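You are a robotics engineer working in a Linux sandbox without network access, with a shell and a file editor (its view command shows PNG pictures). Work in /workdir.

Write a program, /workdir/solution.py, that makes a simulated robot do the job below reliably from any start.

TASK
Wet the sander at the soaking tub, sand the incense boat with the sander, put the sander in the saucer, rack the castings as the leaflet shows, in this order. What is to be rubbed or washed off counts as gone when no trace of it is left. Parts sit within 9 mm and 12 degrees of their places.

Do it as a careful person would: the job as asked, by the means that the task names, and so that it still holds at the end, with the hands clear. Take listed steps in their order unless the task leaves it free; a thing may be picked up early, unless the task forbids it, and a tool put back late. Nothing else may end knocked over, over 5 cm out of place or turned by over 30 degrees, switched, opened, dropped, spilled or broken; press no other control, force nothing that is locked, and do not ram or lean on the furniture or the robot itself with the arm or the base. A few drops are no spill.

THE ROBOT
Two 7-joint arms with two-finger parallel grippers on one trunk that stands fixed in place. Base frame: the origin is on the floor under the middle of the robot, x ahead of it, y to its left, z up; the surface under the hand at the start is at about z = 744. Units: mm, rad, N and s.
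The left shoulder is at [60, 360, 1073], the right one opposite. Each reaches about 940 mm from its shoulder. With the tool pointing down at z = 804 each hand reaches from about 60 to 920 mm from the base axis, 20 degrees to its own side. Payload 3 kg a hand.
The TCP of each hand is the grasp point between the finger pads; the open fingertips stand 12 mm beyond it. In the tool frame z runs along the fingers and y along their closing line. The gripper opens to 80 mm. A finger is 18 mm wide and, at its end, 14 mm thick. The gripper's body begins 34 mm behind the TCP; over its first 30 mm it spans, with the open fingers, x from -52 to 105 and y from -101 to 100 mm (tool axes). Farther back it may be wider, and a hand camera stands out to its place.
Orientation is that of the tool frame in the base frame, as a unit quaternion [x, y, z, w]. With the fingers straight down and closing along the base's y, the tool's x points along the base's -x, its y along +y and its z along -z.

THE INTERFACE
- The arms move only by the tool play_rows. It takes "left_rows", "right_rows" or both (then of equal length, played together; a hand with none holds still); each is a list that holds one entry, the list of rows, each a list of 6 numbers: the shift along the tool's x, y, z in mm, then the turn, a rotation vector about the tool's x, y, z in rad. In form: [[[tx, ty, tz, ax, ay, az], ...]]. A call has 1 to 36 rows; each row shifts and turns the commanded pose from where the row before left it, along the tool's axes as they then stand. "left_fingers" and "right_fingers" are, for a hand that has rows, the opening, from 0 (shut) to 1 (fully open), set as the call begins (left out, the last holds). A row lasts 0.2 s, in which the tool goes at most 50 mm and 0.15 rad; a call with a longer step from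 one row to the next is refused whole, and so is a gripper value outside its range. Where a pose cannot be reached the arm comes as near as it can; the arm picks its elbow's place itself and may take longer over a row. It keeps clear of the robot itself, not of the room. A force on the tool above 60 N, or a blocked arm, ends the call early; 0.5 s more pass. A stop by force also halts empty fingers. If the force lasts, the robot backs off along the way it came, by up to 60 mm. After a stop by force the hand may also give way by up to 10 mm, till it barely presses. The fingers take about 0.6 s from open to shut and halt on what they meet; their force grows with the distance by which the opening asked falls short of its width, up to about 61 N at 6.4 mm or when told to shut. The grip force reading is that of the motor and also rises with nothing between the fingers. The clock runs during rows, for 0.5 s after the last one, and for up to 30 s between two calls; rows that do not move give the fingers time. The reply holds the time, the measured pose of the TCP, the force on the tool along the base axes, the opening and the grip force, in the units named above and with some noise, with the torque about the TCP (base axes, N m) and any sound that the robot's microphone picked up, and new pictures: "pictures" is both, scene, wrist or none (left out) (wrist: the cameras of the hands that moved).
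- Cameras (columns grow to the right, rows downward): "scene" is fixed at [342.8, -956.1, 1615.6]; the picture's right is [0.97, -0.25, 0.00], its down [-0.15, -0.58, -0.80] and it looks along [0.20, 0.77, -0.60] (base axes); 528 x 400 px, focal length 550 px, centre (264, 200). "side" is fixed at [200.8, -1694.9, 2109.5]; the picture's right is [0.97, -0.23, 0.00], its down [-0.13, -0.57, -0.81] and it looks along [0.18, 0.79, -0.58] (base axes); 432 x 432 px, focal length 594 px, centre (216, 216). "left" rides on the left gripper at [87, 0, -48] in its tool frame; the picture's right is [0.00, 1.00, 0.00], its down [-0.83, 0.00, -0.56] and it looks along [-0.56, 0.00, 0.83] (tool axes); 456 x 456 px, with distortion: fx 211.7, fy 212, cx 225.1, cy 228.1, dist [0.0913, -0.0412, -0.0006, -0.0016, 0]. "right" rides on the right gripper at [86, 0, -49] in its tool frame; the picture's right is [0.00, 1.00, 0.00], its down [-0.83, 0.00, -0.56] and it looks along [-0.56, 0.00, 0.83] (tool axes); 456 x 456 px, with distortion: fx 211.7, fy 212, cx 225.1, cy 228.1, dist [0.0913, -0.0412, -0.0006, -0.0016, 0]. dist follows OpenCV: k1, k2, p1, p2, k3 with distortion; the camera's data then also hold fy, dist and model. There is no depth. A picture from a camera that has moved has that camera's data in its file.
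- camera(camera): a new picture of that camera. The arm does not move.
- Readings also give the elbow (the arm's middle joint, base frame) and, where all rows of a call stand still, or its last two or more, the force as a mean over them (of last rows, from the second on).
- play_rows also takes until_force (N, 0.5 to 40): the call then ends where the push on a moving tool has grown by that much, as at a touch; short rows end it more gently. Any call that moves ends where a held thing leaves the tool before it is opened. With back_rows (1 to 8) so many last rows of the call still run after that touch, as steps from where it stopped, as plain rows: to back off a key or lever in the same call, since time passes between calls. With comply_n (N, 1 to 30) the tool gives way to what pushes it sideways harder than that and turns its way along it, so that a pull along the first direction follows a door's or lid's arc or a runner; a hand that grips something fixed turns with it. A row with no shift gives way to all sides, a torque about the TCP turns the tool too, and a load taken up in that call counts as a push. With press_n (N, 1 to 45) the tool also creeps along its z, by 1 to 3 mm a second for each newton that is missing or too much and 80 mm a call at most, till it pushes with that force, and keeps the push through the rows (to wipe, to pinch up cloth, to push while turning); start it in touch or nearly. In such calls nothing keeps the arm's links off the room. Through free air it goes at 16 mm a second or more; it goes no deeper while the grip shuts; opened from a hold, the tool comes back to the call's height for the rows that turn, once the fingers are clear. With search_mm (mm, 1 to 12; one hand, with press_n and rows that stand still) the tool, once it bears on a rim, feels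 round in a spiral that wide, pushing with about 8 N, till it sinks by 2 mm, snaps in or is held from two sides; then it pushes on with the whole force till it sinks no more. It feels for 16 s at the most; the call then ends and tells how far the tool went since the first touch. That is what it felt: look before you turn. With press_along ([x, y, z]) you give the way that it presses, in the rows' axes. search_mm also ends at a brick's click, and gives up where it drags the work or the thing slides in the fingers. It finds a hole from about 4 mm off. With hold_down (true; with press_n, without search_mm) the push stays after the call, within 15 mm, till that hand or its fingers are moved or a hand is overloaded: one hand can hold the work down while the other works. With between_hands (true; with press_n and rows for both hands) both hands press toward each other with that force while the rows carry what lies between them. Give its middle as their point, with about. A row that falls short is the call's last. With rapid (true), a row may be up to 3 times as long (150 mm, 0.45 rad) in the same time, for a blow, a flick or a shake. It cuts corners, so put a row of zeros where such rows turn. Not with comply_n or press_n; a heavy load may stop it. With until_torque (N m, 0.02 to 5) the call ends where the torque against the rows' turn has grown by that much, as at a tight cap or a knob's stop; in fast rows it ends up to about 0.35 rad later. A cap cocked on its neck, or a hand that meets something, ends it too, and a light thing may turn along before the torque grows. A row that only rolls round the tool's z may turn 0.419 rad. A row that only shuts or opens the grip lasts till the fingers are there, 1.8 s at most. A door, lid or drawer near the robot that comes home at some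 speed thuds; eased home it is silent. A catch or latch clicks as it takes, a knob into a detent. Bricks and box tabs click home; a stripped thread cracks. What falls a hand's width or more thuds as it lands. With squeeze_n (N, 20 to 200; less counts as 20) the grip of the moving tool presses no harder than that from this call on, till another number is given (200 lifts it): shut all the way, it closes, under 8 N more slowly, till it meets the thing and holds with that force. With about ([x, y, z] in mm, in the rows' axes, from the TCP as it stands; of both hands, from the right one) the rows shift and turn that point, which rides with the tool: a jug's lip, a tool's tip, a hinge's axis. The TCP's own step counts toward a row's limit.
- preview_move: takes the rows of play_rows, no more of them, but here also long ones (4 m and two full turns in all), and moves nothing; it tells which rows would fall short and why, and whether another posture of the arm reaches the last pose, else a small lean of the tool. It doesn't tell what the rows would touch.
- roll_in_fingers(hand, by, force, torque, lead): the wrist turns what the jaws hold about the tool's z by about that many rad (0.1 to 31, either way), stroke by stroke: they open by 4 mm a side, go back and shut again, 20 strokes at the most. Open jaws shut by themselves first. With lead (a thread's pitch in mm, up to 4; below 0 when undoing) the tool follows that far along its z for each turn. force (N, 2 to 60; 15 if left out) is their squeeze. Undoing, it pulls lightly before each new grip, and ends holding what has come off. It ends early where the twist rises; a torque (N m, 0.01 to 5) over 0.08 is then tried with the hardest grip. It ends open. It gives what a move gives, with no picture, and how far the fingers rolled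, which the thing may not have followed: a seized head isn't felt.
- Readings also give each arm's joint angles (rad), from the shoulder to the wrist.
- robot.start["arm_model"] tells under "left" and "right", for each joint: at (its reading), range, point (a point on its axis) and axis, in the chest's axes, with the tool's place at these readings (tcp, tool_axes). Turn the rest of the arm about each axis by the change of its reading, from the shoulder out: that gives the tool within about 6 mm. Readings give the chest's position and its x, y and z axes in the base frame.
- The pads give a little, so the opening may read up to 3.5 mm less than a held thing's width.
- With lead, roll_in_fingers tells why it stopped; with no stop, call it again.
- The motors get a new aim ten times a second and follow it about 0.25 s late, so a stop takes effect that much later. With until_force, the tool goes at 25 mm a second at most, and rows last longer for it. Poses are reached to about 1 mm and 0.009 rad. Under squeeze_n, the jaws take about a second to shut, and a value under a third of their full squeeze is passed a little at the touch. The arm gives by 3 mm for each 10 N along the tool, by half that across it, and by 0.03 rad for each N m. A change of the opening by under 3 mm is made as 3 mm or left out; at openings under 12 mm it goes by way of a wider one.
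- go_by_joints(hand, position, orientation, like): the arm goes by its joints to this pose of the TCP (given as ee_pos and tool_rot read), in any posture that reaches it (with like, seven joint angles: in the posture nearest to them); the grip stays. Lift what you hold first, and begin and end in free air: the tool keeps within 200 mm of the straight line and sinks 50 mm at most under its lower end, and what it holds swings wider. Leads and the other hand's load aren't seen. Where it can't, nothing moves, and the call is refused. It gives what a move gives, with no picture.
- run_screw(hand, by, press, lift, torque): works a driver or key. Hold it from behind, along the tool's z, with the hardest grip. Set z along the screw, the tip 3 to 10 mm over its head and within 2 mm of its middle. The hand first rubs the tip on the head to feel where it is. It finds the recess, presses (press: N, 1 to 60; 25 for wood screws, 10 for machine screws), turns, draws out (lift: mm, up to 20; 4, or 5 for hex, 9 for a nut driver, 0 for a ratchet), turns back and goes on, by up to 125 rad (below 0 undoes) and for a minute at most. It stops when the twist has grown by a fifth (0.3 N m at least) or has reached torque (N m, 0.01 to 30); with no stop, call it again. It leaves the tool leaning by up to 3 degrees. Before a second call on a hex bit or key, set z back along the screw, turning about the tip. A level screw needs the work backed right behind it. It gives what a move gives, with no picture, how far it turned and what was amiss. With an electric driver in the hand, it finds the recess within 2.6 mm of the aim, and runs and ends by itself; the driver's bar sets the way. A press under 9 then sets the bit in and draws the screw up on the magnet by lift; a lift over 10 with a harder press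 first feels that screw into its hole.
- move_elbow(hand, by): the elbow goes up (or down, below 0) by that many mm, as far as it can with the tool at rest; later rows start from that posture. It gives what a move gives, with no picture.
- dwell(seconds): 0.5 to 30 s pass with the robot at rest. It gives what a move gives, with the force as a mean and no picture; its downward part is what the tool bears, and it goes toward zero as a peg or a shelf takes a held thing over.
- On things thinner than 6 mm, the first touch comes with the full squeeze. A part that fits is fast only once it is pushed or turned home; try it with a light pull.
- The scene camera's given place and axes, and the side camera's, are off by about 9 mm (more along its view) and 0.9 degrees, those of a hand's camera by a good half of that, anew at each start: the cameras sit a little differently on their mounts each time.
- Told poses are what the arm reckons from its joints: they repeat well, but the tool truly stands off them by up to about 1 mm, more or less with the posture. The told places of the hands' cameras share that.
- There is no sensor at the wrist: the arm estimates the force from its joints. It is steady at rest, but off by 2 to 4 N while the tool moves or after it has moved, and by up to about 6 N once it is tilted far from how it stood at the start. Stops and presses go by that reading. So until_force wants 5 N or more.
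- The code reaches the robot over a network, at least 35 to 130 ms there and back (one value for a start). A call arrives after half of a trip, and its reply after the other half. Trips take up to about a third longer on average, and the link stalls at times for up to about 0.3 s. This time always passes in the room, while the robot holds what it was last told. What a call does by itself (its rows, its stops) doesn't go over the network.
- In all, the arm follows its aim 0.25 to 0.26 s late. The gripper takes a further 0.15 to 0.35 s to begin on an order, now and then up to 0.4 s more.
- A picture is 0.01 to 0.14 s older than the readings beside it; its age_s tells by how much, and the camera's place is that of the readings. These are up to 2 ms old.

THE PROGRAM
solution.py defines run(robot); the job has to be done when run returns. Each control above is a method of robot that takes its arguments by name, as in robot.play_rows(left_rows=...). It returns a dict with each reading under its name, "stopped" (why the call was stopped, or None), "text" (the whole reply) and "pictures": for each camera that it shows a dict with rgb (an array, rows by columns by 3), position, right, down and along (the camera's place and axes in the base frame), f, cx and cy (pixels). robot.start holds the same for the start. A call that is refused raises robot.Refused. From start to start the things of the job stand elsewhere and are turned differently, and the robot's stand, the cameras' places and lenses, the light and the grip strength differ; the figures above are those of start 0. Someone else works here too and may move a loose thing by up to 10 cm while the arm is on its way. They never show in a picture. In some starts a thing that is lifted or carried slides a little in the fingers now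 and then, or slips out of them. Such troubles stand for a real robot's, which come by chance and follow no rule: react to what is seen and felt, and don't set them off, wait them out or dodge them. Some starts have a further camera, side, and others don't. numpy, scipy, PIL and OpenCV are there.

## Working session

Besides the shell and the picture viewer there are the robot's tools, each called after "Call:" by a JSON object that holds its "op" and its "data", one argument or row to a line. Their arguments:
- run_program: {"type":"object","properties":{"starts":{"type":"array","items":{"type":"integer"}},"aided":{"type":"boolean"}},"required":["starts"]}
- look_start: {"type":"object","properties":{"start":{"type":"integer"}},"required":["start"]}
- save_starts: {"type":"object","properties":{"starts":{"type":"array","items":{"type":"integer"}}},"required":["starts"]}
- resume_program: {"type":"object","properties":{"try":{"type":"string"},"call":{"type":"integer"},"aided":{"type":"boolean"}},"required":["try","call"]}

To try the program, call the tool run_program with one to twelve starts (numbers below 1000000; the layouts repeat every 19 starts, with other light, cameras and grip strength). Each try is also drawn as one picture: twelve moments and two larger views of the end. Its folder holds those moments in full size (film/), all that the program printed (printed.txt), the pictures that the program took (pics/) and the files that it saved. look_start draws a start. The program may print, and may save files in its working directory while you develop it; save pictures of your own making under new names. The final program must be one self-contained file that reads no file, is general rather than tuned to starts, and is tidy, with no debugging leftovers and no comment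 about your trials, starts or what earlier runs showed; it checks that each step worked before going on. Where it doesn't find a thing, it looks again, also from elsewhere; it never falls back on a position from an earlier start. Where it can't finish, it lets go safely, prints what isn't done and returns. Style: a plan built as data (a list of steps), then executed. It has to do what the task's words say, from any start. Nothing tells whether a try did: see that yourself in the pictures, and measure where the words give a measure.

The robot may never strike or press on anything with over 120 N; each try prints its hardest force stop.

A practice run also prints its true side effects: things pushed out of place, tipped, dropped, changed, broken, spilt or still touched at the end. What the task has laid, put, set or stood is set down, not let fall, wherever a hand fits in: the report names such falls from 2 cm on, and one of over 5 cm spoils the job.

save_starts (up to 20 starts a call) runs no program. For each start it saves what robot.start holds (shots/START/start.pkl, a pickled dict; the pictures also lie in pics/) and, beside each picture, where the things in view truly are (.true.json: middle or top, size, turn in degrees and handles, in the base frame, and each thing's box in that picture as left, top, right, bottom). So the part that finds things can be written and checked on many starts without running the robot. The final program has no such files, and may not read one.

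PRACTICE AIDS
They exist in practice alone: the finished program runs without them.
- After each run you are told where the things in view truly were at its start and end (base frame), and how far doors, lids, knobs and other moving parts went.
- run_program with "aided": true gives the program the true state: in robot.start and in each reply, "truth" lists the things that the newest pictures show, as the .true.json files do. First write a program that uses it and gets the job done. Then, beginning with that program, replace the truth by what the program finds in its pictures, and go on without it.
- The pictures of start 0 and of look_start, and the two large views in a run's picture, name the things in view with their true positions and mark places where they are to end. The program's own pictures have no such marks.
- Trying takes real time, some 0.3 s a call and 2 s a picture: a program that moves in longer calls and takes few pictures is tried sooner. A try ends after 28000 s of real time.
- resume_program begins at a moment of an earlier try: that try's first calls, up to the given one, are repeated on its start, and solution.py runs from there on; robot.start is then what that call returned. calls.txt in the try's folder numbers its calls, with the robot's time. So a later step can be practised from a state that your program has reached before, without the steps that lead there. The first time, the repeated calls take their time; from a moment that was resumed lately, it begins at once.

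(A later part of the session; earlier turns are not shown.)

```bash
cd /workdir; cat src/a_head.py src/b_shapes.py src/c_vision.py
```

```text
"""Wet-sand the incense boat, put the sander away and rack the castings.

The hand cameras are calibrated on the spot and every thing is located by fitting its outline
to their pictures.  Grasps and paths are chosen against a height map of what was found.
Lengths are in mm, angles in rad; a pose is a 4 x 4 matrix in the base frame.
"""
import contextlib
import copy
import functools
import itertools
import math
from collections import namedtuple

import cv2
import numpy as np
from scipy.ndimage import gaussian_filter1d
from scipy.optimize import least_squares
from scipy.spatial import ConvexHull
from scipy.spatial.transform import Rotation

PI = math.pi
DEG = PI / 180
UP = np.array([0.0, 0.0, 1.0])
HANDS = ("left", "right")


class Setback(Exception):
    """Something did not go as planned; the step looks again and starts over."""


# ---------------------------------------------------------------- poses

def pose(x=0.0, y=0.0, z=0.0, yaw=0.0):
    c, s = math.cos(yaw), math.sin(yaw)
    return np.array([[c, -s, 0, x], [s, c, 0, y], [0, 0, 1, z], [0, 0, 0, 1.0]])


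def turned(rx=0.0, ry=0.0, rz=0.0):
    out = np.eye(4)
    out[:3, :3] = cv2.Rodrigues(np.array([rx, ry, rz], float))[0]
    return out


def inverse(frame):
    return np.linalg.inv(frame)


def apply(frame, points):
    return points @ np.swapaxes(frame[..., :3, :3], -1, -2) + frame[..., None, :3, 3]


def raised(frame, by):
    return pose(z=by) @ frame


def nudged(frame, step):
    """The pose shifted by step[:3] and turned about its own origin by step[3:]."""
    out = turned(*step[3:]) @ frame
    out[:3, 3] = frame[:3, 3] + step[:3]
    return out


def yaw_of(frame):
    return math.atan2(frame[1, 0] - frame[0, 1], frame[0, 0] + frame[1, 1])


def tilt_of(frame):
    return math.acos(np.clip(frame[2, 2], -1, 1))


def wrap(angle, period=2 * PI):
    return (angle + period / 2) % period - period / 2


def unit(vectors):
    return vectors / (np.linalg.norm(vectors, axis=-1, keepdims=True) + 1e-12)


def apart(a, b):
    """Distance and angle between two poses."""
    angle = math.acos(np.clip(((a[:3, :3] * b[:3, :3]).sum() - 1) / 2, -1, 1))
    return float(np.linalg.norm(a[:3, 3] - b[:3, 3])), angle


# ---------------------------------------------------------------- shapes

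# How the inside of an outline differs from its outside: lighter, redder, yellower.
LIGHT, DARK, ANY = (1.0, 0.0, 0.0), (-1.0, 0.0, 0.0), (0.0, 0.0, 0.0)
RED, YELLOW, BLUE, SLATE = (0.0, 0.6, 0.15), (0.0, 0.15, 0.45), (0.0, -0.25, -0.3), (-0.3, -1.2, -0.6)

Solid = namedtuple("Solid", "points planes cue")
Loop = namedtuple("Loop", "points normal cue")
Shape = namedtuple("Shape", "solids loops symmetry height")


def disc(radius, z, x=0.0, y=0.0, sides=24, stretch=1.0):
    a = PI / 2 + np.arange(sides) * 2 * PI / sides
    return np.c_[x + radius * np.cos(a), y + stretch * radius * np.sin(a), np.full(sides, z)]


def oblong(length, width, z, cut=0.0, x=0.0, y=0.0):
    a, b = length / 2, width / 2
    half = [(a, b - cut), (a - cut, b), (cut - a, b), (-a, b - cut)] if cut else [(a, b), (-a, b)]
    return np.array([(x + s * u, y + s * v, z) for s in (1, -1) for u, v in half])


def stadium(reach, radius, z):
    a = np.linspace(-PI / 2, PI / 2, 11)
    end = np.c_[reach + radius * np.cos(a), radius * np.sin(a), np.full(len(a), z)]
    return np.vstack([end, end * [-1, -1, 1]])


def solid(cue, *outlines):
    """The convex body around some outlines."""
    points = np.vstack(outlines)
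    return Solid(points, np.unique(ConvexHull(points).equations.round(3), axis=0), cue)


def loop(cue, points):
    """A flat outline, seen from the side from which it runs anticlockwise."""
    return Loop(points, unit(np.cross(points, np.roll(points, -1, 0)).sum(0)), cue)


def pot(outline, height, symmetry):
    """A pot that stands mouth down; outline(inset, z) is its cross-section."""
    body = solid(LIGHT, outline(0, 0), outline(0, height - 2), outline(1.5, height))
    loops = [loop(LIGHT, outline(1, height)), loop(LIGHT, outline(0, 0)[::-1]), loop(DARK, outline(6, 0)[::-1])]
    return Shape([body], loops, symmetry, height)


def on_leaflet(points):
    return apply(pose(0, -95, 2) @ turned(rx=62 * DEG) @ pose(0, 148.5), points)


TUB_RADIUS, TUB_FLOOR, WATER = 151, 4, 32
DECK, RIBS, POCKET_FLOOR, SAUCER_FLOOR = 16, 18, 13, 3.5
POCKET = (-45.5, -42)
PEGS = [(-88, 47, 72), (88, 47, 72), (0, 47, 48), (88, -42, 58)]
BOAT_REACH, BOAT_RADIUS = 37, 28

SHAPES = {
    "tub": Shape([solid(BLUE, disc(118, 0, sides=48), disc(TUB_RADIUS, 79, sides=48), disc(151, 81, sides=48))],
                 [loop(ANY, disc(143, 79, sides=48))], 0, 83),
    "saucer": Shape([solid(RED, oblong(116, 76, 0, 12), oblong(116, 76, 16, 12))],
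                    [loop(DARK, oblong(107, 67, 16, 9.5))], 2, 16),
    "drainer": Shape(
        [solid(SLATE, oblong(260, 175, 0, 8), oblong(260, 175, DECK, 8))]
        + [solid(YELLOW, disc(13, DECK, x, y, 16), disc(13, top - 13, x, y, 16), disc(6, top, x, y, 16))
           for x, y, top in PEGS],
        [loop(DARK, oblong(238, 5.5, DECK, y=y)) for y in (28, 66)]
        + [loop(DARK, oblong(5.5, 70, DECK, x=x, y=-42)) for x in (69, 107)]
        + [loop(DARK, oblong(137, 63, DECK, 17, *POCKET))], 1, 72),
    "leaflet": Shape([solid(LIGHT, on_leaflet(oblong(420, 297, 0)), on_leaflet(oblong(420, 297, -2)))],
                     [loop(DARK, on_leaflet(oblong(134, 90, 0, 4, 126, -82)))], 1, 265),
    "sander": Shape(
        [solid(DARK, oblong(69, 41.5, 0, 1), oblong(69, 41.5, 9, 1), oblong(66.5, 39.5, 37, 2), oblong(64, 35, 40, 2))],
        [loop(LIGHT, np.array([(-8, -8.5, 40), (-8, 8.7, 40), (-11.7, 8.7, 40), (-19.3, -2, 40), (-19.3, -5, 40),
                               (-12, -5, 40), (-12, -8.5, 40)]))]
        + [loop(LIGHT, disc(6.2, 40, x, 0, 12, 1.46)) for x in (0.4, 13.5)], 1, 40),
    "boat": Shape([solid(ANY, stadium(BOAT_REACH, 27.5, 0), stadium(BOAT_REACH, 28.4, 19))],
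                  [loop(LIGHT, stadium(BOAT_REACH, 28.4, 19)), loop(DARK, stadium(BOAT_REACH, 22.2, 20)),
                   loop(LIGHT, disc(12.5, 19.5, BOAT_REACH, sides=20)),
                   loop(DARK, disc(6.8, 19.5, BOAT_REACH, sides=14))], 1, 20),
    "taper pot": pot(lambda inset, z: disc(25 - inset, z), 68, 0),
    "cube pot": pot(lambda inset, z: oblong(48 - 2 * inset, 48 - 2 * inset, z, 3.5), 44, 4),
    "six-sided pot": pot(lambda inset, z: disc((25 - inset) / math.cos(PI / 6), z, sides=6), 54, 6),
}
SHAPES["second taper pot"] = SHAPES["taper pot"]
POTS = ("taper pot", "second taper pot", "cube pot", "six-sided pot")
CARRIED = ("sander", "boat") + POTS
FIXTURES = ("tub", "leaflet", "drainer", "saucer")


def middle(name, frame):
    return frame[:3, 3] + frame[:3, 2] * SHAPES[name].height / 2


def resting(name, *quarter_turns):
    """The pose in which a thing, tipped about x and y, lies on the plane z = 0 with its middle over the origin."""
    frame = turned(*np.multiply(quarter_turns, PI / 2)) @ pose(z=-SHAPES[name].height / 2)
    return raised(frame, -apply(frame, SHAPES[name].solids[0].points)[:, 2].min())


TIPPED = {"sander": [(1, 0), (-1, 0), (2, 0), (0, 1), (0, -1)], **dict.fromkeys(POTS, [(0, 1), (0, 2)])}
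RESTS = {name: [pose()] + [resting(name, *way) for way in TIPPED.get(name, [])] for name in SHAPES}
AFLOAT = {"sander": [raised(resting("sander", way, 0), 10) for way in (0.5, 1.5)]}


@functools.lru_cache
def outline_points(name):
    """Points around the foot and the top of a thing."""
    corners = SHAPES[name].solids[0].points
    return np.vstack([corners, (corners + np.roll(corners, 1, 0)) / 2, corners * [0, 1, 1]])


def block(xs, ys, zs):
    return np.array(list(itertools.product(xs, ys, zs)), float)


def finger_parts(opening):
    """Corner points of the fingers' convex parts, in the tool frame."""
    w = opening / 2
    parts = [block((-9, 9), (w, w + 14.5), (12, -7)),
             np.vstack([block((-9, 9), (w + 4, w + 15), (-7,)), block((-10.5, 10.5), (w + 8, w + 26), (-24,))]),
             block((-10.5, 10.5), (w + 2, w + 26), (-24, -34))]
    return parts + [part * [1, -1, 1] for part in parts]


BACK_BOX_X, BACK_BOX_Z = 53, 47
HAND_PARTS = [
    np.vstack([block((-19, 19), (-96, 96), (-34,)), block((-27, 27), (-104, 104), (-100,))]),
    block((-BACK_BOX_X, -20), (-17, 17), (-BACK_BOX_Z, -83)),
    apply(pose(95, 0, -61) @ turned(ry=-34 * DEG), block((-14, 14), (-14, 14), (14, -14))),
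    apply(pose(55, 0, -82) @ turned(ry=-22 * DEG), block((-32, 32), (-6, 6), (6, -6))),
    block((-44, 44), (-90, 90), (-105, -150)),
]


# ---------------------------------------------------------------- pictures

class View:
    """One picture of a hand camera.  `mount` is the camera's error (mm, mrad), shared by its views."""

    def __init__(self, picture, mount, tool, opening):
        self.rgb, self.mount, self.tool, self.opening = picture["rgb"], mount, tool, opening
        self.told = np.eye(4)
        self.told[:3] = np.array([picture[k] for k in ("right", "down", "along", "position")], float).T
        self.focal = np.array([picture["f"], picture.get("fy", picture["f"])])
        self.centre = np.array([picture["cx"], picture["cy"]])
        self.dist = np.array(picture.get("dist", np.zeros(5)), float)
        r, g, b = np.log(cv2.GaussianBlur(self.rgb.astype(np.float32), (0, 0), 0.7) + 20).transpose(2, 0, 1)
        self.colour = np.dstack([0.3 * r + 0.55 * g + 0.15 * b, r - g, (r + g) / 2 - b])
        self.open = np.zeros(self.rgb.shape[:2], np.uint8)
        self.remasked()

    def remasked(self):
        """Masks the hand itself, as the camera on its present mount sees it."""
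        self.open[4:-4, 4:-4] = 1
        palm = block((-19, 19), (-55, 55), (-34, -45))
        self.cover([apply(self.tool, part) for part in finger_parts(self.opening) + [palm]])
        return self

    def camera(self):
        return self.told @ pose(*self.mount[:3]) @ turned(*self.mount[3:] / 1000)

    def to_pixels(self, local):
        xy = np.clip(local[..., :2] / np.maximum(local[..., 2:], 1.0), -1.35, 1.35)
        x, y = xy[..., 0], xy[..., 1]
        k1, k2, p1, p2, k3 = self.dist
        r2 = np.minimum(x * x + y * y, 2.6)
        gain = 1 + r2 * (k1 + r2 * (k2 + r2 * k3))
        bent = np.stack([x * gain + 2 * p1 * x * y + p2 * (r2 + 2 * x * x),
                         y * gain + 2 * p2 * x * y + p1 * (r2 + 2 * y * y)], -1)
        return bent * self.focal + self.centre

    def project(self, points):
        return self.to_pixels(apply(inverse(self.camera()), points))

    def directions(self, pixels):
        """Unit rays through some pixels, in the camera's frame."""
        matrix = np.array([[self.focal[0], 0, self.centre[0]], [0, self.focal[1], self.centre[1]], [0, 0, 1]])
        flat = cv2.undistortPoints(pixels[:, None].astype(float), matrix, self.dist)[:, 0]
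        return unit(np.c_[flat, np.ones(len(flat))])

    def cover(self, parts):
        """Ignores the pixels behind these convex parts."""
        for points in parts:
            outline = cv2.convexHull(self.project(points).round().astype(np.int32))
            cv2.fillConvexPoly(self.open, outline, 0)
            cv2.polylines(self.open, [outline], True, 0, 7)

    def shows(self, pixels):
        columns, rows = np.moveaxis(pixels.round().astype(int), -1, 0)
        return self.open[rows.clip(0, self.open.shape[0] - 1), columns.clip(0, self.open.shape[1] - 1)] > 0

    def sample(self, pixels):
        return cv2.remap(self.colour, pixels.astype(np.float32), None, cv2.INTER_LINEAR,
                         borderMode=cv2.BORDER_REPLICATE)


def mount_from_features(views):
    """The mount error that best explains the features which one camera's views have in common."""
    sift = cv2.SIFT_create(contrastThreshold=0.015)
    found = []
    for view in views:
        keys, codes = sift.detectAndCompute(cv2.cvtColor(view.rgb, cv2.COLOR_RGB2GRAY), view.open)
        if len(keys) > 1:
            found.append((view, view.directions(np.array([k.pt for k in keys]) - 0.25), codes))
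    pairs = [(a.told, b.told, rays_a[m.queryIdx], rays_b[m.trainIdx])
             for (a, rays_a, codes_a), (b, rays_b, codes_b) in itertools.combinations(found, 2)
             for m, second in cv2.BFMatcher().knnMatch(codes_a, codes_b, k=2)
             if m.distance < 0.75 * second.distance and rays_a[m.queryIdx] @ rays_b[m.trainIdx] < 0.9995]
    if len(pairs) < 30:
        raise Setback("too few features to calibrate a hand camera")
    told_a, told_b, rays_a, rays_b = map(np.array, zip(*pairs))

    def misses(mount):
        error = pose(*mount[:3]) @ turned(*mount[3:] / 1000)
        a, b = told_a @ error, told_b @ error
        r, s = np.einsum("nij,nj->ni", a[:, :3, :3], rays_a), np.einsum("nij,nj->ni", b[:, :3, :3], rays_b)
        m, n = np.cross(b[:, :3, 3] - a[:, :3, 3], r), np.cross(b[:, :3, 3] - a[:, :3, 3], s)
        pixels = views[0].focal[0] * (m * s).sum(1) / np.sqrt((m * m).sum(1) + (n * n).sum(1) + 1e-9)
        return np.r_[pixels, mount / 40]

    def settled(start):
        rough = least_squares(misses, start, loss="cauchy", f_scale=1.5)
        return least_squares(misses, rough.x, loss="cauchy", f_scale=0.5)

    return min(map(settled, np.vstack([8 * np.eye(6), -8 * np.eye(6)])), key=lambda result: result.cost).x


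# ---------------------------------------------------------------- outlines in pictures

Edges = namedtuple("Edges", "points along cues")
Match = namedtuple("Match", "view points cues normals pixels offsets strengths share")


def edges_of(shape, frame, eye, spacing):
    """Points on the outlines that show from `eye`; seen from there, the inside is on their left."""
    outlines = []
    for body in shape.solids:
        points = apply(frame, body.points)
        ahead = unit(points.mean(0) - eye)
        right = unit(np.cross(ahead, [0.6, 0.8, 0.01]))
        flat = (points - eye) @ np.c_[right, np.cross(right, ahead)] / np.maximum((points - eye) @ ahead, 1)[:, None]
        order = cv2.convexHull((flat / np.abs(flat).max()).astype(np.float32), returnPoints=False)[:, 0]
        outlines.append((points[order], body.cue))
    for ring in shape.loops:
        points = apply(frame, ring.points)
        if frame[:3, :3] @ ring.normal @ unit(eye - points.mean(0)) > 0.15:
            outlines.append((points, ring.cue))
    parts = []
    for points, cue in outlines:
        sides = np.roll(points, -1, 0) - points
        ends = np.r_[0, np.cumsum(np.linalg.norm(sides, axis=1))]
        count = max(8, int(ends[-1] / spacing))
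        at = np.interp((np.arange(count) + 0.5) * ends[-1] / count, ends, np.arange(len(ends)))
        side = at.astype(int)
        parts.append((points[side] + (at - side)[:, None] * sides[side], unit(sides[side]), np.tile(cue, (count, 1))))
    return Edges(*map(np.vstack, zip(*parts)))


def span_of(shape):
    return float(np.linalg.norm(np.ptp(shape.solids[0].points, axis=0)))


def hidden(points, eye, screens):
    """Which points lie behind one of the (solid, pose) screens."""
    out = np.zeros(len(points), bool)
    for body, frame in screens:
        local = apply(inverse(frame), np.vstack([points, eye])) @ body.planes[:, :3].T + body.planes[:, 3] + 0.8
        start, change = local[:-1], local[-1] - local[:-1]
        cross = -start / np.where(np.abs(change) < 1e-6, 1e-6, change)
        enter = np.where(change < 0, cross, 0).max(1).clip(0, None)
        out |= enter < np.where(change >= 0, cross, 1).min(1).clip(None, 1)
    return out


def contrast(slopes, cues):
    """How strongly colour slopes (last axis) speak for edges with these cues."""
    signed = (slopes * cues).sum(-1)
    plain = np.sqrt(slopes[..., 0] ** 2 + 0.3 * (slopes[..., 1] ** 2 + slopes[..., 2] ** 2))
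    grey = (cues[..., 1] == 0) & (cues[..., 2] == 0)
    return np.maximum(signed, plain * np.where(grey, np.where(cues[..., 0] == 0, 1.0, 0.2), 0.0))


def match_edges(view, shape, frame, slack, hide=None):
    """Looks up to `slack` mm to both sides of the outline for the edges in the picture."""
    eye = view.camera()[:3, 3]
    edges = edges_of(shape, frame, eye, np.clip(span_of(shape) / 35, 3, 12))
    pixels = view.project(edges.points)
    seen = view.shows(pixels)
    if len(shape.solids) > 1:
        seen &= ~hidden(edges.points, eye, [(body, frame) for body in shape.solids[1:]])
    if hide is not None:
        seen &= ~hide(edges.points, eye)
    if seen.sum() < 6:
        return None
    points, along, cues, pixels = edges.points[seen], edges.along[seen], edges.cues[seen], pixels[seen]
    tangents = unit(view.project(points + along) - pixels)
    normals = np.c_[tangents[:, 1], -tangents[:, 0]]
    window = np.maximum(slack * view.focal[0] / np.linalg.norm(points - eye, axis=1), 1.5)[:, None]
    steps = np.arange(-math.ceil(window.max()) - 2, math.ceil(window.max()) + 2.1, 0.5)
    lines = pixels[:, None] + steps[:, None] * normals[:, None]
    before, on, after = (view.sample(lines + side * tangents[:, None]) for side in (-1.5, 0, 1.5))
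    profile = (before + on + after) / 3
    strength = contrast(profile[:, 2:] - profile[:, :-2], cues[:, None])
    sideways = (after - before)[:, 1:-1] / 3
    straight = strength > 1.5 * np.maximum(contrast(sideways, cues[:, None]), contrast(-sideways, cues[:, None]))
    left, mid, right = strength[:, :-2], strength[:, 1:-1], strength[:, 2:]
    offsets = steps[2:-2] + 0.25 * (right - left) / np.maximum(2 * mid - left - right, 1e-6)
    sure = mid ** 2 / (mid ** 2 + 0.02 ** 2) * ((mid >= left) & (mid > right) & straight[:, 1:-1])
    merit = sure * mid ** 0.3 * np.exp(-(steps[2:-2] / window) ** 2) * (np.abs(steps[2:-2]) <= window + 0.5)
    rows, best = np.arange(len(points)), merit.argmax(1)
    strengths = sure[rows, best] * (merit[rows, best] > 0)
    offsets = np.where(strengths > 0, offsets[rows, best], 0)
    return Match(view, points, cues, normals, pixels, offsets, strengths, seen.mean())


def matches_in(views, shape, frame, slack, hide):
    return list(filter(None, (match_edges(view, shape, frame, slack, hide) for view in views)))


def pull_of(match, slack):
    """For each matched point: pixels across its edge per mm of shift, and a robust weight."""
    slopes = np.stack([((match.view.project(match.points + 0.1 * axis) - match.pixels) * match.normals).sum(1) / 0.1
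                       for axis in np.eye(3)], 1)
    scale = np.maximum(0.4 * slack * np.linalg.norm(slopes, axis=1), 0.7)
    return slopes, match.strengths / (1 + (match.offsets / scale) ** 2) / (1 + 0.25 * (slopes ** 2).sum(1))


def hits(match):
    """For each point of an outline, from 0 to 1: whether it lies on an edge in the picture."""
    per_mm = match.view.focal[0] / np.linalg.norm(match.points - match.view.told[:3, 3], axis=1)
    return match.strengths * np.exp(-(match.offsets / np.maximum(1.5, 1.5 * per_mm)) ** 4)


def agreement(matches):
    """Share of the outline's points that lie on an edge in the pictures."""
    if not matches or max(match.share for match in matches) < 0.2:
        return 0.0
    return float(np.concatenate([*map(hits, matches), np.zeros(4)]).mean())


def marks_seen(matches, shape):
    """The same for a pot's mouth or the sander's print alone; middling where these face away."""
    marks = [hits(match)[match.cues @ shape.solids[0].cue < 0] for match in matches]
    return float(np.concatenate([*marks, np.full(10, 0.4)]).mean())


SLACKS = (6, 4, 3, 2, 1.5)
FLAT = np.diag([30, 30, 0, 0, 0, 0.5])
LOOSE = np.diag([30, 30, 30, 0.5, 0.5, 0.5])


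def fit(views, shape, frame, freedom=FLAT, slacks=SLACKS, hide=None):
    """Draws a pose onto the edges in the views.  The columns of `freedom` are the ways it may move."""
    gone = np.zeros(freedom.shape[1])
    for slack in slacks:
        normal, pull = np.eye(len(gone)), -gone
        for match in matches_in(views, shape, frame, slack, hide):
            slopes, weights = pull_of(match, slack)
            rows = np.c_[slopes, np.cross(match.points - frame[:3, 3], slopes)] @ freedom
            normal, pull = normal + rows.T * weights @ rows, pull + rows.T @ (weights * match.offsets)
        step = np.linalg.solve(normal, pull)
        gone, frame = gone + step, nudged(frame, freedom @ step)
    return frame, agreement(matches_in(views, shape, frame, 1.5, hide))


def scan(view, shape, rest, low, high, count):
    """The likeliest poses of a thing that rests like `rest`, at any turn, between two corners."""
    span = span_of(shape)
    cell = 2.0 if span < 200 else 3.0 if span < 400 else 5.0
    pad = int(span / 2 / cell) + 20
    columns, rows = (int(n) for n in (np.subtract(high, low) / (2 * cell)) + 1)
    xs, ys = np.meshgrid(low[0] + cell * np.arange(-pad, 2 * columns + pad),
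                         low[1] + cell * np.arange(-pad, 2 * rows + pad))
    planes, maps = {}, {}

    def evidence(level, cue, sector):
        if level not in planes:
            pixels = view.project(np.dstack([xs, ys, np.full(xs.shape, rest[2, 3] + level * 2 * cell)]))
            flat = cv2.GaussianBlur(view.sample(pixels), (0, 0), 0.6)
            planes[level] = (cv2.Sobel(flat, -1, 1, 0) / 8, cv2.Sobel(flat, -1, 0, 1) / 8, view.shows(pixels))
        if (level, cue) not in maps:
            weights = np.float32(cue if any(cue) else LIGHT)
            dx, dy = planes[level][0] @ weights, planes[level][1] @ weights
            size = np.sqrt(dx * dx + dy * dy + 0.015 ** 2)
            maps[level, cue] = (dx / size, dy / size)
        if (level, cue, sector) not in maps:
            dx, dy = maps[level, cue]
            facing = dx * math.cos(sector * PI / 12) + dy * math.sin(sector * PI / 12)
            facing = np.square(np.square(np.maximum(facing, 0) if any(cue) else facing))
            maps[level, cue, sector] = np.where(planes[level][2], cv2.dilate((facing * 100).astype(np.uint8), None), 35)
        return maps[level, cue, sector]

    upright = rest[2, 2] > 0.99
    period = 2 * PI / max(shape.symmetry, 1) if upright else 2 * PI
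    yaws = [0.0] if upright and not shape.symmetry else np.arange(0, period, 5 * cell / span)
    edges = edges_of(shape, rest, rest[:3, 3] + 1500 * UP, span / 14)
    levels = np.round((edges.points[:, 2] - rest[2, 3]) / (2 * cell)).astype(int)
    best, best_yaw = np.zeros((rows, columns), np.uint16), np.zeros((rows, columns))
    for yaw in yaws:
        cells = np.round(apply(pose(yaw=yaw), edges.points)[:, :2] / cell).astype(int) + pad
        sectors = np.round((np.arctan2(edges.along[:, 1], edges.along[:, 0]) + yaw + PI / 2) * 12 / PI).astype(int)
        total = np.zeros((rows, columns), np.uint16)
        for (i, j), level, cue, sector in zip(cells, levels, edges.cues.tolist(), sectors % 24):
            total += evidence(level, tuple(cue), sector)[j:j + 2 * rows:2, i:i + 2 * columns:2]
        best_yaw[total > best] = yaw
        best = np.maximum(best, total)
    found = []
    for _ in range(count):
        j, i = np.unravel_index(best.argmax(), best.shape)
        found.append(pose(low[0] + 2 * cell * i, low[1] + 2 * cell * j, 0, best_yaw[j, i]) @ rest)
        cv2.circle(best, (int(i), int(j)), 3, 0, -1)
    return found


def adjust(views, places, hiders, slack):
    """One joint step for the camera mounts, the things' places and the height that they share."""
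    mounts = list({id(view.mount): view.mount for view in views}.values())
    size = 6 * len(mounts) + 3 * len(places) + 1
    normal, pull = np.eye(size) * 0.2, np.zeros(size)
    for view, (k, (name, frame)) in itertools.product(views, enumerate(places.items())):
        match = match_edges(view, SHAPES[name], frame, slack, hiders[name])
        if match is None or match.strengths.mean() < 0.4:
            continue
        slopes, weights = pull_of(match, slack)
        camera = view.camera()
        m, t = 6 * [mount is view.mount for mount in mounts].index(True), 6 * len(mounts) + 3 * k
        rows = np.zeros((len(slopes), size))
        rows[:, m:m + 3] = -slopes @ view.told[:3, :3]
        rows[:, m + 3:m + 6] = -np.cross(match.points - camera[:3, 3], slopes) @ camera[:3, :3] / 1000
        rows[:, t:t + 2], rows[:, -1] = slopes[:, :2], slopes[:, 2]
        rows[:, t + 2] = np.cross(match.points - frame[:3, 3], slopes)[:, 2] / 100
        normal, pull = normal + rows.T * weights @ rows, pull + rows.T @ (weights * match.offsets)
    step = np.linalg.solve(normal, pull)
    for m, mount in enumerate(mounts):
        mount += step[6 * m:6 * m + 6]
    for name, (dx, dy, turn) in zip(list(places), step[6 * len(mounts):-1].reshape(-1, 3)):
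        places[name] = nudged(places[name], np.array([dx, dy, step[-1], 0, 0, turn / 100]))
    return step[-1]
```

```bash
cd /workdir; cat src/d_arms.py src/e_grasps.py src/f_bench.py
```

```text
# ---------------------------------------------------------------- arms

SIDE = {"left": 1, "right": -1}
OTHER = {"left": "right", "right": "left"}
SHOULDERS = {hand: np.array([60.0, 360.0 * SIDE[hand], 1073.0]) for hand in HANDS}
UPPER_ARM, FOREARM, FOREARM_SKEW = 326.5, 392.5, 0.21
ARM_LENGTH = UPPER_ARM + FOREARM
WRIST_BEHIND, WRIST_ASIDE, WRIST_SKIN = 207, 88, 25
ROLL_MIDDLE, ROLL_RANGE = PI / 4, 2.86
ELBOW_UP = (0, -0.9, 0, 2.7, 0, 1.35, 0)
ELBOW_OUT = (-0.3, 0.5, 0.6, 2.0, 0, 0.5, -1.4)
DOWN = np.diag([-1.0, 1.0, -1.0, 1.0])
STILL = [0.0] * 6
WIDE_OPEN = 80


def pointing(x, y, z, heading=0.0, lean=0.0):
    """A tool pose with the fingers down; the camera looks along `heading` and the hand leans that way."""
    return pose(x, y, z, heading) @ DOWN @ turned(ry=lean)


def bearing(hand, point):
    return math.atan2(point[1] - SHOULDERS[hand][1], point[0] - SHOULDERS[hand][0])


def penalty(margin, least, scale):
    """A cost that grows as a margin shrinks and is endless below the least one."""
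    return np.where(margin > least, scale / (np.maximum(margin - least, 0) + scale / 6), np.inf)


def posture(hand, tools):
    """For tool poses: how far the wrist is from the shoulder, how far it is rolled from its middle, and bent."""
    x, y, z = np.einsum("...ij,...i->j...", tools[..., :3, :3], SHOULDERS[hand] - tools[..., :3, 3])
    aside, behind = np.hypot(x, y) - WRIST_ASIDE, -z - WRIST_BEHIND
    stretch = np.hypot(aside, behind)
    at_wrist = np.arccos(np.clip((FOREARM ** 2 + stretch ** 2 - UPPER_ARM ** 2) / (2 * FOREARM * stretch), -1, 1))
    return (stretch, np.abs(wrap(np.arctan2(y, x) + SIDE[hand] * ROLL_MIDDLE)),
            np.arctan2(aside, behind) - at_wrist - FOREARM_SKEW)


def wrist_points(hand, tools):
    """For tool poses: points a little above the underside of the wrist and of the forearm's end."""
    axis = tools[..., :3, 2]
    behind = tools[..., :3, 3] - WRIST_BEHIND * axis
    onward = unit(SHOULDERS[hand] - behind)
    hinge = unit(np.cross(axis, onward))
    joint = behind + WRIST_ASIDE * np.cross(hinge, axis)
    forearm = [joint + a * hinge + b * onward for a in (-60, 0, 60) for b in (0, 50, 100)]
    return np.stack([behind] + forearm, -2) - 35 * UP


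def strain(hand, tools):
    """How near these tool poses are to the limits of the arm's reach and of its wrist."""
    stretch, roll, bend = posture(hand, tools)
    return penalty(ARM_LENGTH - stretch, 8, 20) + penalty(ROLL_RANGE - roll, 0.35, 0.4) + 8 * np.maximum(0.1 - bend, 0)


def within_reach(hand, tool):
    """The pose, drawn toward the shoulder if the arm is too short for it."""
    for _ in range(2):
        excess = max(posture(hand, tool)[0] + 6 - ARM_LENGTH, 0)
        tool = pose(*excess * unit(SHOULDERS[hand][:2] - tool[:2, 3])) @ tool
    return tool


def course(hand, start, end, pace):
    """The poses of a straight move, one for each row; the wrist rolls the way that its range allows."""
    def state(tool):
        middle = bearing(hand, tool[:3, 3]) - SIDE[hand] * ROLL_MIDDLE
        heading = middle + wrap(yaw_of(tool @ DOWN) - middle)
        return np.r_[tool[:3, 3], heading, cv2.Rodrigues((pose(yaw=-heading) @ tool @ DOWN)[:3, :3])[0][:, 0]]

    a, b = state(start), state(end)
    count = math.ceil(max(np.linalg.norm((b - a)[:3]) / pace, np.linalg.norm((b - a)[3:]) / 0.12, 1))
    between = np.linspace(a, b, count + 1)[1:-1]
    return [within_reach(hand, pose(*s[:4]) @ turned(*s[4:]) @ DOWN) for s in between] + [end]


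class Arms:
    """The robot's controls in terms of tool poses."""

    def __init__(self, robot):
        self.robot, self.readings = robot, robot.start
        self.mounts = {hand: np.zeros(6) for hand in HANDS}

    def tool(self, hand):
        frame = pose(*self.readings[hand + "_ee_pos"])
        frame[:3, :3] = Rotation.from_quat(self.readings[hand + "_tool_rot"]).as_matrix()
        return frame

    def opening(self, hand):
        return self.readings[hand + "_gripper_width"]

    def play(self, hand, rows, **options):
        """Plays rows and tells why they were stopped, if they were."""
        for first in range(0, len(rows), 36):
            self.readings = self.robot.play_rows(**{hand + "_rows": [rows[first:first + 36]]}, **options)
            if self.readings["stopped"]:
                break
        return self.readings["stopped"]

    def follow(self, hand, tools, **options):
        steps = [inverse(a) @ b for a, b in zip([self.tool(hand)] + tools, tools)]
        rows = [np.r_[step[:3, 3], cv2.Rodrigues(step[:3, :3])[0][:, 0]].tolist() for step in steps]
        return self.play(hand, rows, **options)

    def move(self, hand, *waypoints, pace=35):
        """Goes through free air and comes to rest."""
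        tools = []
        for start, end in zip((self.tool(hand),) + waypoints, waypoints):
            tools += course(hand, start, end, min(pace, 20) if end[2, 3] < start[2, 3] - 5 else pace) + [end]
        stopped = self.follow(hand, tools)
        distance, angle = apart(self.tool(hand), waypoints[-1])
        if stopped or distance > 15 or angle > 0.1:
            raise Setback(f"the {hand} hand fell short: {stopped or 'out of reach'}")

    def feel(self, hand, target, pace=5):
        """Goes slowly and tells whether the hand met something; a true touch comes twice at one place."""
        for _ in range(4):
            before = self.tool(hand)
            stopped = self.follow(hand, course(hand, before, target, pace), until_force=6)
            if stopped and ("left the tool" in stopped or "blocked" in stopped):
                raise Setback(f"the {hand} hand fell short: {stopped}")
            if not stopped or apart(before, self.tool(hand))[0] < 2:
                break
        return bool(stopped)

    def pressing(self, hand, force):
        """The options for rows that press straight down."""
        return {"press_n": force, "press_along": (-UP @ self.tool(hand)[:3, :3]).tolist()}

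    def rub(self, hand, stroke, force):
        """Presses down and goes to and fro a few times; tells whether the other arm left room for that."""
        rows = [np.r_[way * stroke @ self.tool(hand)[:3, :3] / 2, 0, 0, 0].tolist() for way in (1, 1, 0, -1, -1, 0)]
        stopped = self.play(hand, rows * 6, **self.pressing(hand, force))
        if stopped and "other arm" not in stopped:
            raise Setback(f"the strokes were cut short: {stopped}")
        return not stopped and "out of reach" not in self.readings["text"]

    def lift_elbow(self, hand):
        """Brings the elbow back up if it has swung out to one side."""
        tool = self.tool(hand)
        wrist = tool[:3, 3] - WRIST_BEHIND * tool[:3, 2] - SHOULDERS[hand]
        elbow = self.readings[hand + "_elbow"] - SHOULDERS[hand]
        if unit(np.cross(wrist, elbow)) @ unit(np.cross(wrist, UP)) < math.cos(0.3):
            self.readings = self.robot.move_elbow(hand=hand, by=300)

    def wound_up(self, hand):
        """Whether the upper arm or the forearm has rolled so far that the next joint bends the wrong way."""
        return np.abs(self.readings[hand + "_joint angles"])[[2, 4]].max() > PI / 2

    def ease(self, hand, tool, like=ELBOW_UP):
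        """Goes by the joints, in free air, to a pose with the arm like that; tells whether there was a way."""
        try:
            self.readings = self.robot.go_by_joints(hand=hand, position=tool[:3, 3].tolist(), like=list(like),
                                                    orientation=Rotation.from_matrix(tool[:3, :3]).as_quat().tolist())
        except self.robot.Refused:
            return False
        return True

    def fingers(self, hand, opening):
        self.play(hand, [STILL] * 4, **{hand + "_fingers": min(opening / WIDE_OPEN, 1.0)})

    def view(self, hand):
        picture = self.robot.camera(camera=hand)["pictures"][hand]
        return View(picture, self.mounts[hand], self.tool(hand), self.opening(hand))


# ---------------------------------------------------------------- grasps

# `tool` is the tool's pose in the thing's frame; `risk` is the cost of each mm that it is carried so.
Grasp = namedtuple("Grasp", "tool width cost risk")
LEANS = np.array([0, -10, 10, -20, 20, -30, 30]) * DEG
STEEPEST_LEAN = 61 * DEG
FINGER_ROOM = 15


def grasp(x, y, z, heading, lean, width, cost=0.0, risk=0.0):
    return Grasp(pointing(x, y, z, heading, lean), width, cost, risk)


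def spun(chosen, yaw):
    return chosen._replace(tool=pose(yaw=yaw) @ chosen.tool)


def alike(a, b):
    distance, angle = apart(a.tool, b.tool)
    return distance < 5 and angle < 5 * DEG


def around(count):
    return np.arange(count) * 2 * PI / count


def variants(frame, count):
    return [frame @ pose(yaw=yaw) for yaw in around(count)]


def all_round(name, heading, width, depths):
    """Grasps from all round one closing line, by which a thing that has tipped over is stood up again."""
    centre, grasps = pose(0, 0, SHAPES[name].height / 2, heading), []
    core = apply(inverse(centre), SHAPES[name].solids[0].points).max(0) - depths
    for quarter, lean in itertools.product(around(4), np.array([0, 15, 30, 37, 45, 53, 60, 75]) * DEG):
        tool = pointing(0, 0, 0, 0, quarter + lean)
        tool[:3, 3] = core * (-3 * tool[:3, 2]).clip(-1, 1)
        grasps.append(Grasp(centre @ tool, width, 2, 0.03))
    return grasps


def pot_grasps(name, width, lying_width):
    """A pot is taken by its top, however it lies; the less deep, the less far it should be carried."""
    upright, lying, inverted = RESTS[name]
    height = SHAPES[name].height
    tops = [(upright, height, PI / 2, width, 0), (inverted, height, PI / 2, width, 0),
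            (lying, width, PI / 2, height, 3), (lying, width, -PI / 2, height, 3)]
    if name == "cube pot":
        tops += [(lying, width, 0, width, 0), (lying, width, PI, width, 0)]
    depths = [(3, 1, 0), (-3, 3, 0.04), (-5.5, 8, 0.1), (9, 0.4, 0), (14, 0, 0)]
    return all_round(name, 0, lying_width, (21, 0, 12)) + [
        Grasp(inverse(rest) @ pointing(0, 0, top - depth, heading, lean), span, cost + by_the_lip, risk)
        for rest, top, heading, span, by_the_lip in tops for lean in np.clip(LEANS, -25 * DEG, 25 * DEG)
        for depth, cost, risk in (depths[:3] if by_the_lip else depths)]


GRASPS = {
    "sander": [grasp(x, 0, 33, heading, lean, width, cost) for lean in LEANS
               for x, heading, width, cost in ((0, 0, 41, 0), (-23, 0, 41, 2), (23, 0, 41, 2), (0, PI / 2, 68, 3))]
    + all_round("sander", 0, 41, (14, 0, 12)) + all_round("sander", PI / 2, 68, (12, 0, 12)),
    "boat": [grasp(x, 0, 21 + 7 * abs(lean), heading, lean, 2 * BOAT_RADIUS, (x / 22) ** 2)
             for x in (0, -22, 22, -37, 37) for heading in around(2) for lean in LEANS]
    + [grasp(-BOAT_REACH - 25 * math.cos(a), -25 * math.sin(a), 23 + 7 * abs(lean), a + turn, lean, 6.5, 5, 0.02)
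       for a in (0, -PI / 6, PI / 6, -PI / 3, PI / 3) for turn in (PI / 2, -PI / 2) for lean in LEANS[:3]],
    "taper pot": pot_grasps("taper pot", 50, 50),
    "second taper pot": pot_grasps("taper pot", 50, 50),
    "cube pot": pot_grasps("cube pot", 48, 48),
    "six-sided pot": pot_grasps("six-sided pot", 50, 57),
}
TOUCHES = [grasp(0, 0, 8, heading, lean, -FINGER_ROOM) for heading in around(12) for lean in LEANS[:3]]
# How many ways round a thing can be turned that come to the same, for a grasp or in its seat.
WAYS = {name: SHAPES[name].symmetry or 16 for name in CARRIED} | {"sander": 2}

# At the sanding station x runs along the boat, from the hand that holds it to the hand that sands.
# The hands lean apart to make room for their wrists.  All through a stroke the sander's face spans
# the boat from its middle to beyond its end, so that no edge of the sander can catch on the rim.
HOLDS = [grasp(-40, 0, 18, 0, -lean * DEG, 2 * BOAT_RADIUS, cost) for lean, cost in ((26, 0), (20, 4))]
SANDING_GRASPS = [grasp(11, 0, 31, PI, -lean * DEG, 41, cost) for lean, cost in ((20, 0), (14, 0.7), (7, 5))]
STROKE_NEAR, STROKE_FAR, STROKE_SIDE = 31, 49, 12


def skin(part):
    """Points all over a part with eight corners, sparser toward the wrist."""
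    grid = part.reshape(2, 2, 2, 3)
    spacing = 9 + 0.002 * part[:, 2].max() ** 2
    for _ in range(3):
        grid = np.linspace(grid[0], grid[1], 2 + int(np.abs(grid[1] - grid[0]).max() / spacing), axis=2)
    outer = np.ones(grid.shape[:3], bool)
    outer[1:-1, 1:-1, 1:-1] = False
    return grid[outer]


HAND_POINTS = np.vstack([skin(part) for part in HAND_PARTS])


@functools.lru_cache
def finger_points(opening):
    return np.vstack(finger_parts(min(opening, WIDE_OPEN)))


# ---------------------------------------------------------------- the bench

Leg = namedtuple("Leg", "hand grasp target")
Station = namedtuple("Station", "hand frame hold sanding")
LEAFLET_ROOM = solid(ANY, on_leaflet(oblong(424, 301, 2)), block((-212, 212), (110,), (0, 267)))
WALL_BEHIND_LEAFLET = 100
HOLLOW = {"tub": (9, 0.37), "saucer": (6, 0.0)}
FLOORS = {"tub": TUB_FLOOR, "saucer": SAUCER_FLOOR, "drainer": RIBS}
LEG_COST = 4
WORK_AREA = (np.array([280.0, -700.0]), np.array([1150.0, 600.0]))


def standing_box(points):
    """The upright box with rounded corners around some points: its top's pose, half sizes and radius."""
    flat = cv2.convexHull(points[:, :2].astype(np.float32))
    centre, sizes, angle = cv2.minAreaRect(flat)
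    radius = min(math.sqrt(max(sizes[0] * sizes[1] - cv2.contourArea(flat), 0) / (4 - PI)), min(sizes) / 2)
    return pose(*centre, points[:, 2].max(), angle * DEG), np.array(sizes) / 2, radius


class Bench:
    """What is known of the things on the bench, and what room they leave."""

    def __init__(self):
        self.level = 744.0
        self.places = {}
        self.border = None
        self.mishaps = []

    def mark_border(self):
        """The bench top is known to be there under the things and between them."""
        self.border = ConvexHull(np.vstack([apply(frame, SHAPES[name].solids[0].points)[:, :2]
                                            for name, frame in self.places.items()]))

    def area(self):
        return (self.border.min_bound - 30, self.border.max_bound + 30) if self.border else WORK_AREA

    def supposing(self, name, frame=None):
        """The bench as it would be with a thing somewhere else, or without it."""
        other = copy.copy(self)
        other.places = {key: place for key, place in {**self.places, name: frame}.items() if place is not None}
        return other

    def beyond(self, points):
        return (points[..., :2] @ self.border.equations[:, :2].T + self.border.equations[:, 2]).max(-1)

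    def under(self, point):
        """The thing that bears whatever stands at a point, if any, and the height at which it does."""
        for name, floor in FLOORS.items():
            if name in self.places:
                x, y, _ = apply(inverse(self.places[name]), point[None])[0]
                outline = cv2.convexHull(SHAPES[name].solids[0].points[:, :2].astype(np.float32))
                if cv2.pointPolygonTest(outline, (x, y), False) > 0:
                    pocketed = name == "drainer" and math.dist((x, y), POCKET) < 5
                    return name, self.level + (POCKET_FLOOR if pocketed else floor)
        return None, self.level

    def room(self, *ignored):
        """A function that gives the least gap between sets of points and the things."""
        boxes = [(*standing_box(apply(frame, body.points)), HOLLOW.get(name)) for name, frame in self.places.items()
                 if name not in ignored + ("leaflet",) for body in SHAPES[name].solids]

        def gap(points):
            flat = points.reshape(-1, 3).astype(np.float32)
            least = np.full(len(flat), 60, np.float32)
            for top, half, radius, hollow in boxes:
                close = np.flatnonzero((flat[:, 2] < top[2, 3] + 60) & (abs(flat[:, 1] - top[1, 3]) < half.sum() + 60))
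                x, y, z = apply(inverse(top), flat[close]).T
                x, y = np.abs(x) - half[0] + radius, np.abs(y) - half[1] + radius
                aside = np.hypot(x.clip(0), y.clip(0)) + np.maximum(x, y).clip(None, 0) - radius
                if hollow:
                    aside = np.maximum(aside, -aside - hollow[0] + hollow[1] * z.clip(None, 0))
                distance = np.hypot(aside.clip(0), z.clip(0)) + np.maximum(aside, z).clip(None, 0)
                least[close] = np.minimum(least[close], distance)
            if "leaflet" in self.places:
                local = apply(inverse(self.places["leaflet"]), flat)
                sheet = (LEAFLET_ROOM.planes[:, :3] @ local.T + LEAFLET_ROOM.planes[:, 3:]).max(0)
                least = np.minimum(least, np.minimum(sheet - 3, WALL_BEHIND_LEAFLET - local[:, 1]))
            return least.reshape(points.shape[:-1]).min(-1)
        return gap

    def costs(self, frames, grasps, *ignored):
        """For each pose of a thing, each hand and each grasp: how awkward it is to hold it so."""
        gap, tools = self.room(*ignored), np.array([g.tool for g in grasps])
        bodies = apply(tools, HAND_POINTS)
        fingers = apply(tools, np.array([finger_points(g.width + FINGER_ROOM) for g in grasps]))
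        out = np.array([[strain(hand, frame @ tools) for hand in HANDS] for frame in frames])
        for frame, cost in zip(frames, out):
            lean = np.arccos((-tools[:, :3, 2] @ frame[2, :3]).clip(-1, 1))
            fair = (lean < STEEPEST_LEAN) & (np.abs(tools[:, :3, 1] @ frame[2, :3]) < 0.37)
            cost += np.where(fair, 1.25 * lean + 8 * (lean - 0.8).clip(0), np.inf)
            for hand, tool in self.mishaps:
                cost[HANDS.index(hand)] += 5 * (np.abs(frame @ tools - tool)[:, :2] < [0.2, 0.2, 0.2, 15]).all((1, 2))
            able = np.isfinite(cost).any(0)
            if able.any():
                body = apply(frame, bodies[able])
                clear = np.minimum(gap(body), body[..., 2].min(-1) - self.level)
                unseen = (self.beyond(body[:, HAND_POINTS[:, 2] > -160][:, ::7]).max(-1) - 25).clip(0) / 40
                cost[:, able] += penalty(clear, 2, 15) + penalty(gap(apply(frame, fingers[able])), 1, 5) + unseen
                wrists = np.array([wrist_points(hand, frame @ tools[able]) for hand in HANDS])
                clear = np.minimum(gap(wrists), wrists[..., 2].min(-1) - self.level)
                cost[:, able] += penalty(clear, WRIST_SKIN + 8, 5)
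        return out

    def allows(self, hand, name, frame, chosen):
        return self.costs([frame], [chosen], name)[0, HANDS.index(hand), 0] < np.inf

    def handling(self, name, frames, grasps):
        """The costs for a thing turned whichever way round is best, and that turn."""
        turns = around(WAYS[name])
        costs = self.costs(frames, [spun(g, turn) for g in grasps for turn in turns], name)
        costs = costs.reshape(len(frames), len(HANDS), len(grasps), -1)
        return costs.min(-1), turns[costs.argmin(-1)]

    def free_spots(self, count, spacing, name, *ignored):
        """Points on the bench top with room for a thing, the roomiest first."""
        points = block(*(np.arange(a, b, 10) for a, b in zip(self.border.min_bound, self.border.max_bound)),
                       [self.level])
        gap = self.room(name, *ignored)
        ring = disc(SHAPES[name].solids[0].points[:, 1].max(), 0, sides=12)
        roomy = np.minimum(gap(points[:, None] + ring), -2 * self.beyond(points[:, None] + ring).max(-1) + 20)
        roomy[np.linalg.norm(points - self.places["tub"][:3, 3], axis=1) < TUB_RADIUS] = 0
        spots = []
        while len(spots) < count and roomy.max() > 12:
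            spots.append(points[roomy.argmax()])
            roomy[np.linalg.norm(points - spots[-1], axis=1) < spacing] = 0
        return spots

    def crowding(self, frames, name, *ignored):
        """The cost of leaving a thing at each of these poses."""
        points = apply(np.array(frames), outline_points(name))
        return penalty(self.room(name, *ignored)(points), 6, 12) + penalty(-self.beyond(points).max(-1), -10, 5)

    def stopovers(self, name, tipped=False):
        """Poses where a thing can be left in order to take it anew."""
        spots = self.free_spots(20, 45, name)
        if name in POTS:
            spots += list(apply(self.places["tub"], block((-30, 0, 30), (-30, 0, 30), [TUB_FLOOR])))
        lies = [pose(yaw=yaw / WAYS[name]) for yaw in around(max(12 // WAYS[name], 1))]
        if tipped:
            lies += [pose(yaw=yaw) @ rest for rest in RESTS[name][1:] for yaw in around(8)]
        frames = [pose(*spot) @ lie for spot in spots for lie in lies]
        return list(itertools.compress(frames, self.crowding(frames, name) < np.inf)) if frames else []

    def route(self, name, goals, hands, begun=None):
        """The next leg of the easiest way to one of the goals, if there is one.

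        A thing that is already held has `begun` a leg, whose target is where it is now.
        """
        grasps = GRASPS[name] + ([begun.grasp] if begun else [])
        fee = np.array([[g.cost if hand in hands else np.inf for g in grasps] for hand in HANDS], float)
        risks = np.array([g.risk for g in grasps])
        if begun:
            start, first, first_turns = begun.target, np.full(fee.shape, np.inf), np.zeros(fee.shape)
            first[HANDS.index(begun.hand), -1], fee[:, -1] = 0, np.inf
        else:
            start = self.places[name]
            (first,), (first_turns,) = self.handling(name, [start], grasps)
            first += fee
        others = self.room(name, *FIXTURES)
        goals = [goal for goal in goals if others(apply(goal, outline_points(name))) > 3]
        if not goals or first.min() == np.inf:
            return None

        def best(frames, onward, turns):
            ways = np.linalg.norm(np.array(frames)[:, :2, 3] - start[:2, 3], axis=1)[:, None, None]
            total = first + onward + ways * (risks + 0.001)
            at, hand, chosen = np.unravel_index(total.argmin(), total.shape)
            turn = first_turns[hand, chosen]
            target = frames[at] @ pose(yaw=turns[at, hand, chosen] - turn)
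            return total.min(), Leg(HANDS[hand], spun(grasps[chosen], turn), target)

        at_goals, goal_turns = self.handling(name, goals, grasps)
        cost, leg = best(goals, at_goals, goal_turns)
        for tipped, bearable in ((False, 2.5 * LEG_COST), (True, 10 * LEG_COST)):
            if cost > bearable and at_goals.min() < np.inf and (stops := self.stopovers(name, tipped)):
                (at_stops, stop_turns), at_end = self.handling(name, stops, grasps), at_goals.min(0)
                stay = self.crowding(stops, name) + LEG_COST
                for _ in range(4):
                    onward = at_stops + (stay + (at_stops + fee + 300 * risks + at_end).min((1, 2)))[:, None, None]
                    at_end = np.minimum(at_end, onward.min(0))
                cost, leg = best(goals + stops, np.r_[at_goals, onward], np.r_[goal_turns, stop_turns])
        return leg if cost < np.inf else None

    def dragging(self, name, hands):
        """How a thing can be drawn by its top to where it has more room: the hand, its pose and the shift."""
        frame, gap = self.places[name], self.room(name)
        outline = apply(frame, outline_points(name))
        top = pose(*middle(name, frame)[:2], outline[:, 2].max())
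        shifts = [pose(*step) for step in np.vstack([disc(20, 0), disc(40, 0)]) if gap(outline + step / 2) > 0]
        if not shifts or not hands:
            return None
        costs = self.costs([top] + [shift @ top for shift in shifts], TOUCHES, name)[:, list(map(HANDS.index, hands))]
        total = costs[0] + costs[1:] + 5 * self.crowding([shift @ frame for shift in shifts], name)[:, None, None]
        at, hand, touch = np.unravel_index(total.argmin(), total.shape)
        return (hands[hand], top @ TOUCHES[touch].tool, shifts[at]) if total.min() < np.inf else None

    def station_costs(self, frames, sander_hand, holds, sandings):
        """For each pose of the boat, each hold on it and each grasp of the sander: how awkward the work is."""
        sands, ignored = HANDS.index(sander_hand), ("boat", "sander")
        corners = [[frame @ pose(x, y, SHAPES["boat"].height) for frame in frames]
                   for x in (STROKE_NEAR, STROKE_FAR) for y in (STROKE_SIDE, -STROKE_SIDE)]
        holding = self.costs(frames, holds, *ignored)[:, 1 - sands] + [g.cost for g in holds]
        sanding = np.max([self.costs(each, sandings, *ignored)[:, sands] for each in corners], axis=0)
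        gaps = self.room(*ignored)(apply(np.array(corners), outline_points("sander"))).min(0)
        across = np.array([frame[1, 0] * SIDE[sander_hand] for frame in frames])
        uncrossed = PI - np.abs(wrap(np.array([yaw_of(f) - bearing(OTHER[sander_hand], f[:3, 3]) for f in frames])))
        lying = (penalty(gaps, 2, 5) + penalty(across, 0.4, 0.5) + penalty(uncrossed, 0.95, 0.3)
                 + self.crowding(frames, *ignored))
        return holding[:, :, None] + sanding[:, None] + [g.cost for g in sandings] + lying[:, None, None]

    def dips(self):
        """The poses of the sander with its face under the water."""
        return variants(raised(self.places["tub"], WATER - 10), 24)

    def stations(self, hands, sandings):
        """Where the boat could lie for one of these hands to sand it while the other holds it, best first."""
        spots, options = self.free_spots(90, 22, "boat", "sander"), []
        for hand in hands:
            frames = [pose(*spot, SIDE[hand] * PI / 2 + turn * DEG) for spot in spots for turn in range(-60, 61, 15)]
            frames = [frame for frame, cost in zip(frames, self.crowding(frames, "boat", "sander")) if cost < np.inf]
            fetching = self.costs(self.dips(), sandings, "sander").min(0)[HANDS.index(hand)]
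            if "sander" in self.places:
                taking = self.costs(variants(self.places["sander"], 2), sandings, "sander").min(0)
                fetching += taking[HANDS.index(hand)].clip(0, 2.5 * LEG_COST)
            if frames and fetching.min() < np.inf:
                in_the_way = (self.crowding(frames, "boat") - self.crowding(frames, "boat", "sander")).clip(0, 2)
                total = self.station_costs(frames, hand, HOLDS, sandings) + in_the_way[:, None, None] + fetching
                options += [(total[i, j, k], Station(hand, frames[i], HOLDS[j], sandings[k]))
                            for i, j, k in np.argwhere(total < np.inf)]
        return [station for _, station in sorted(options, key=lambda option: option[0])]
```

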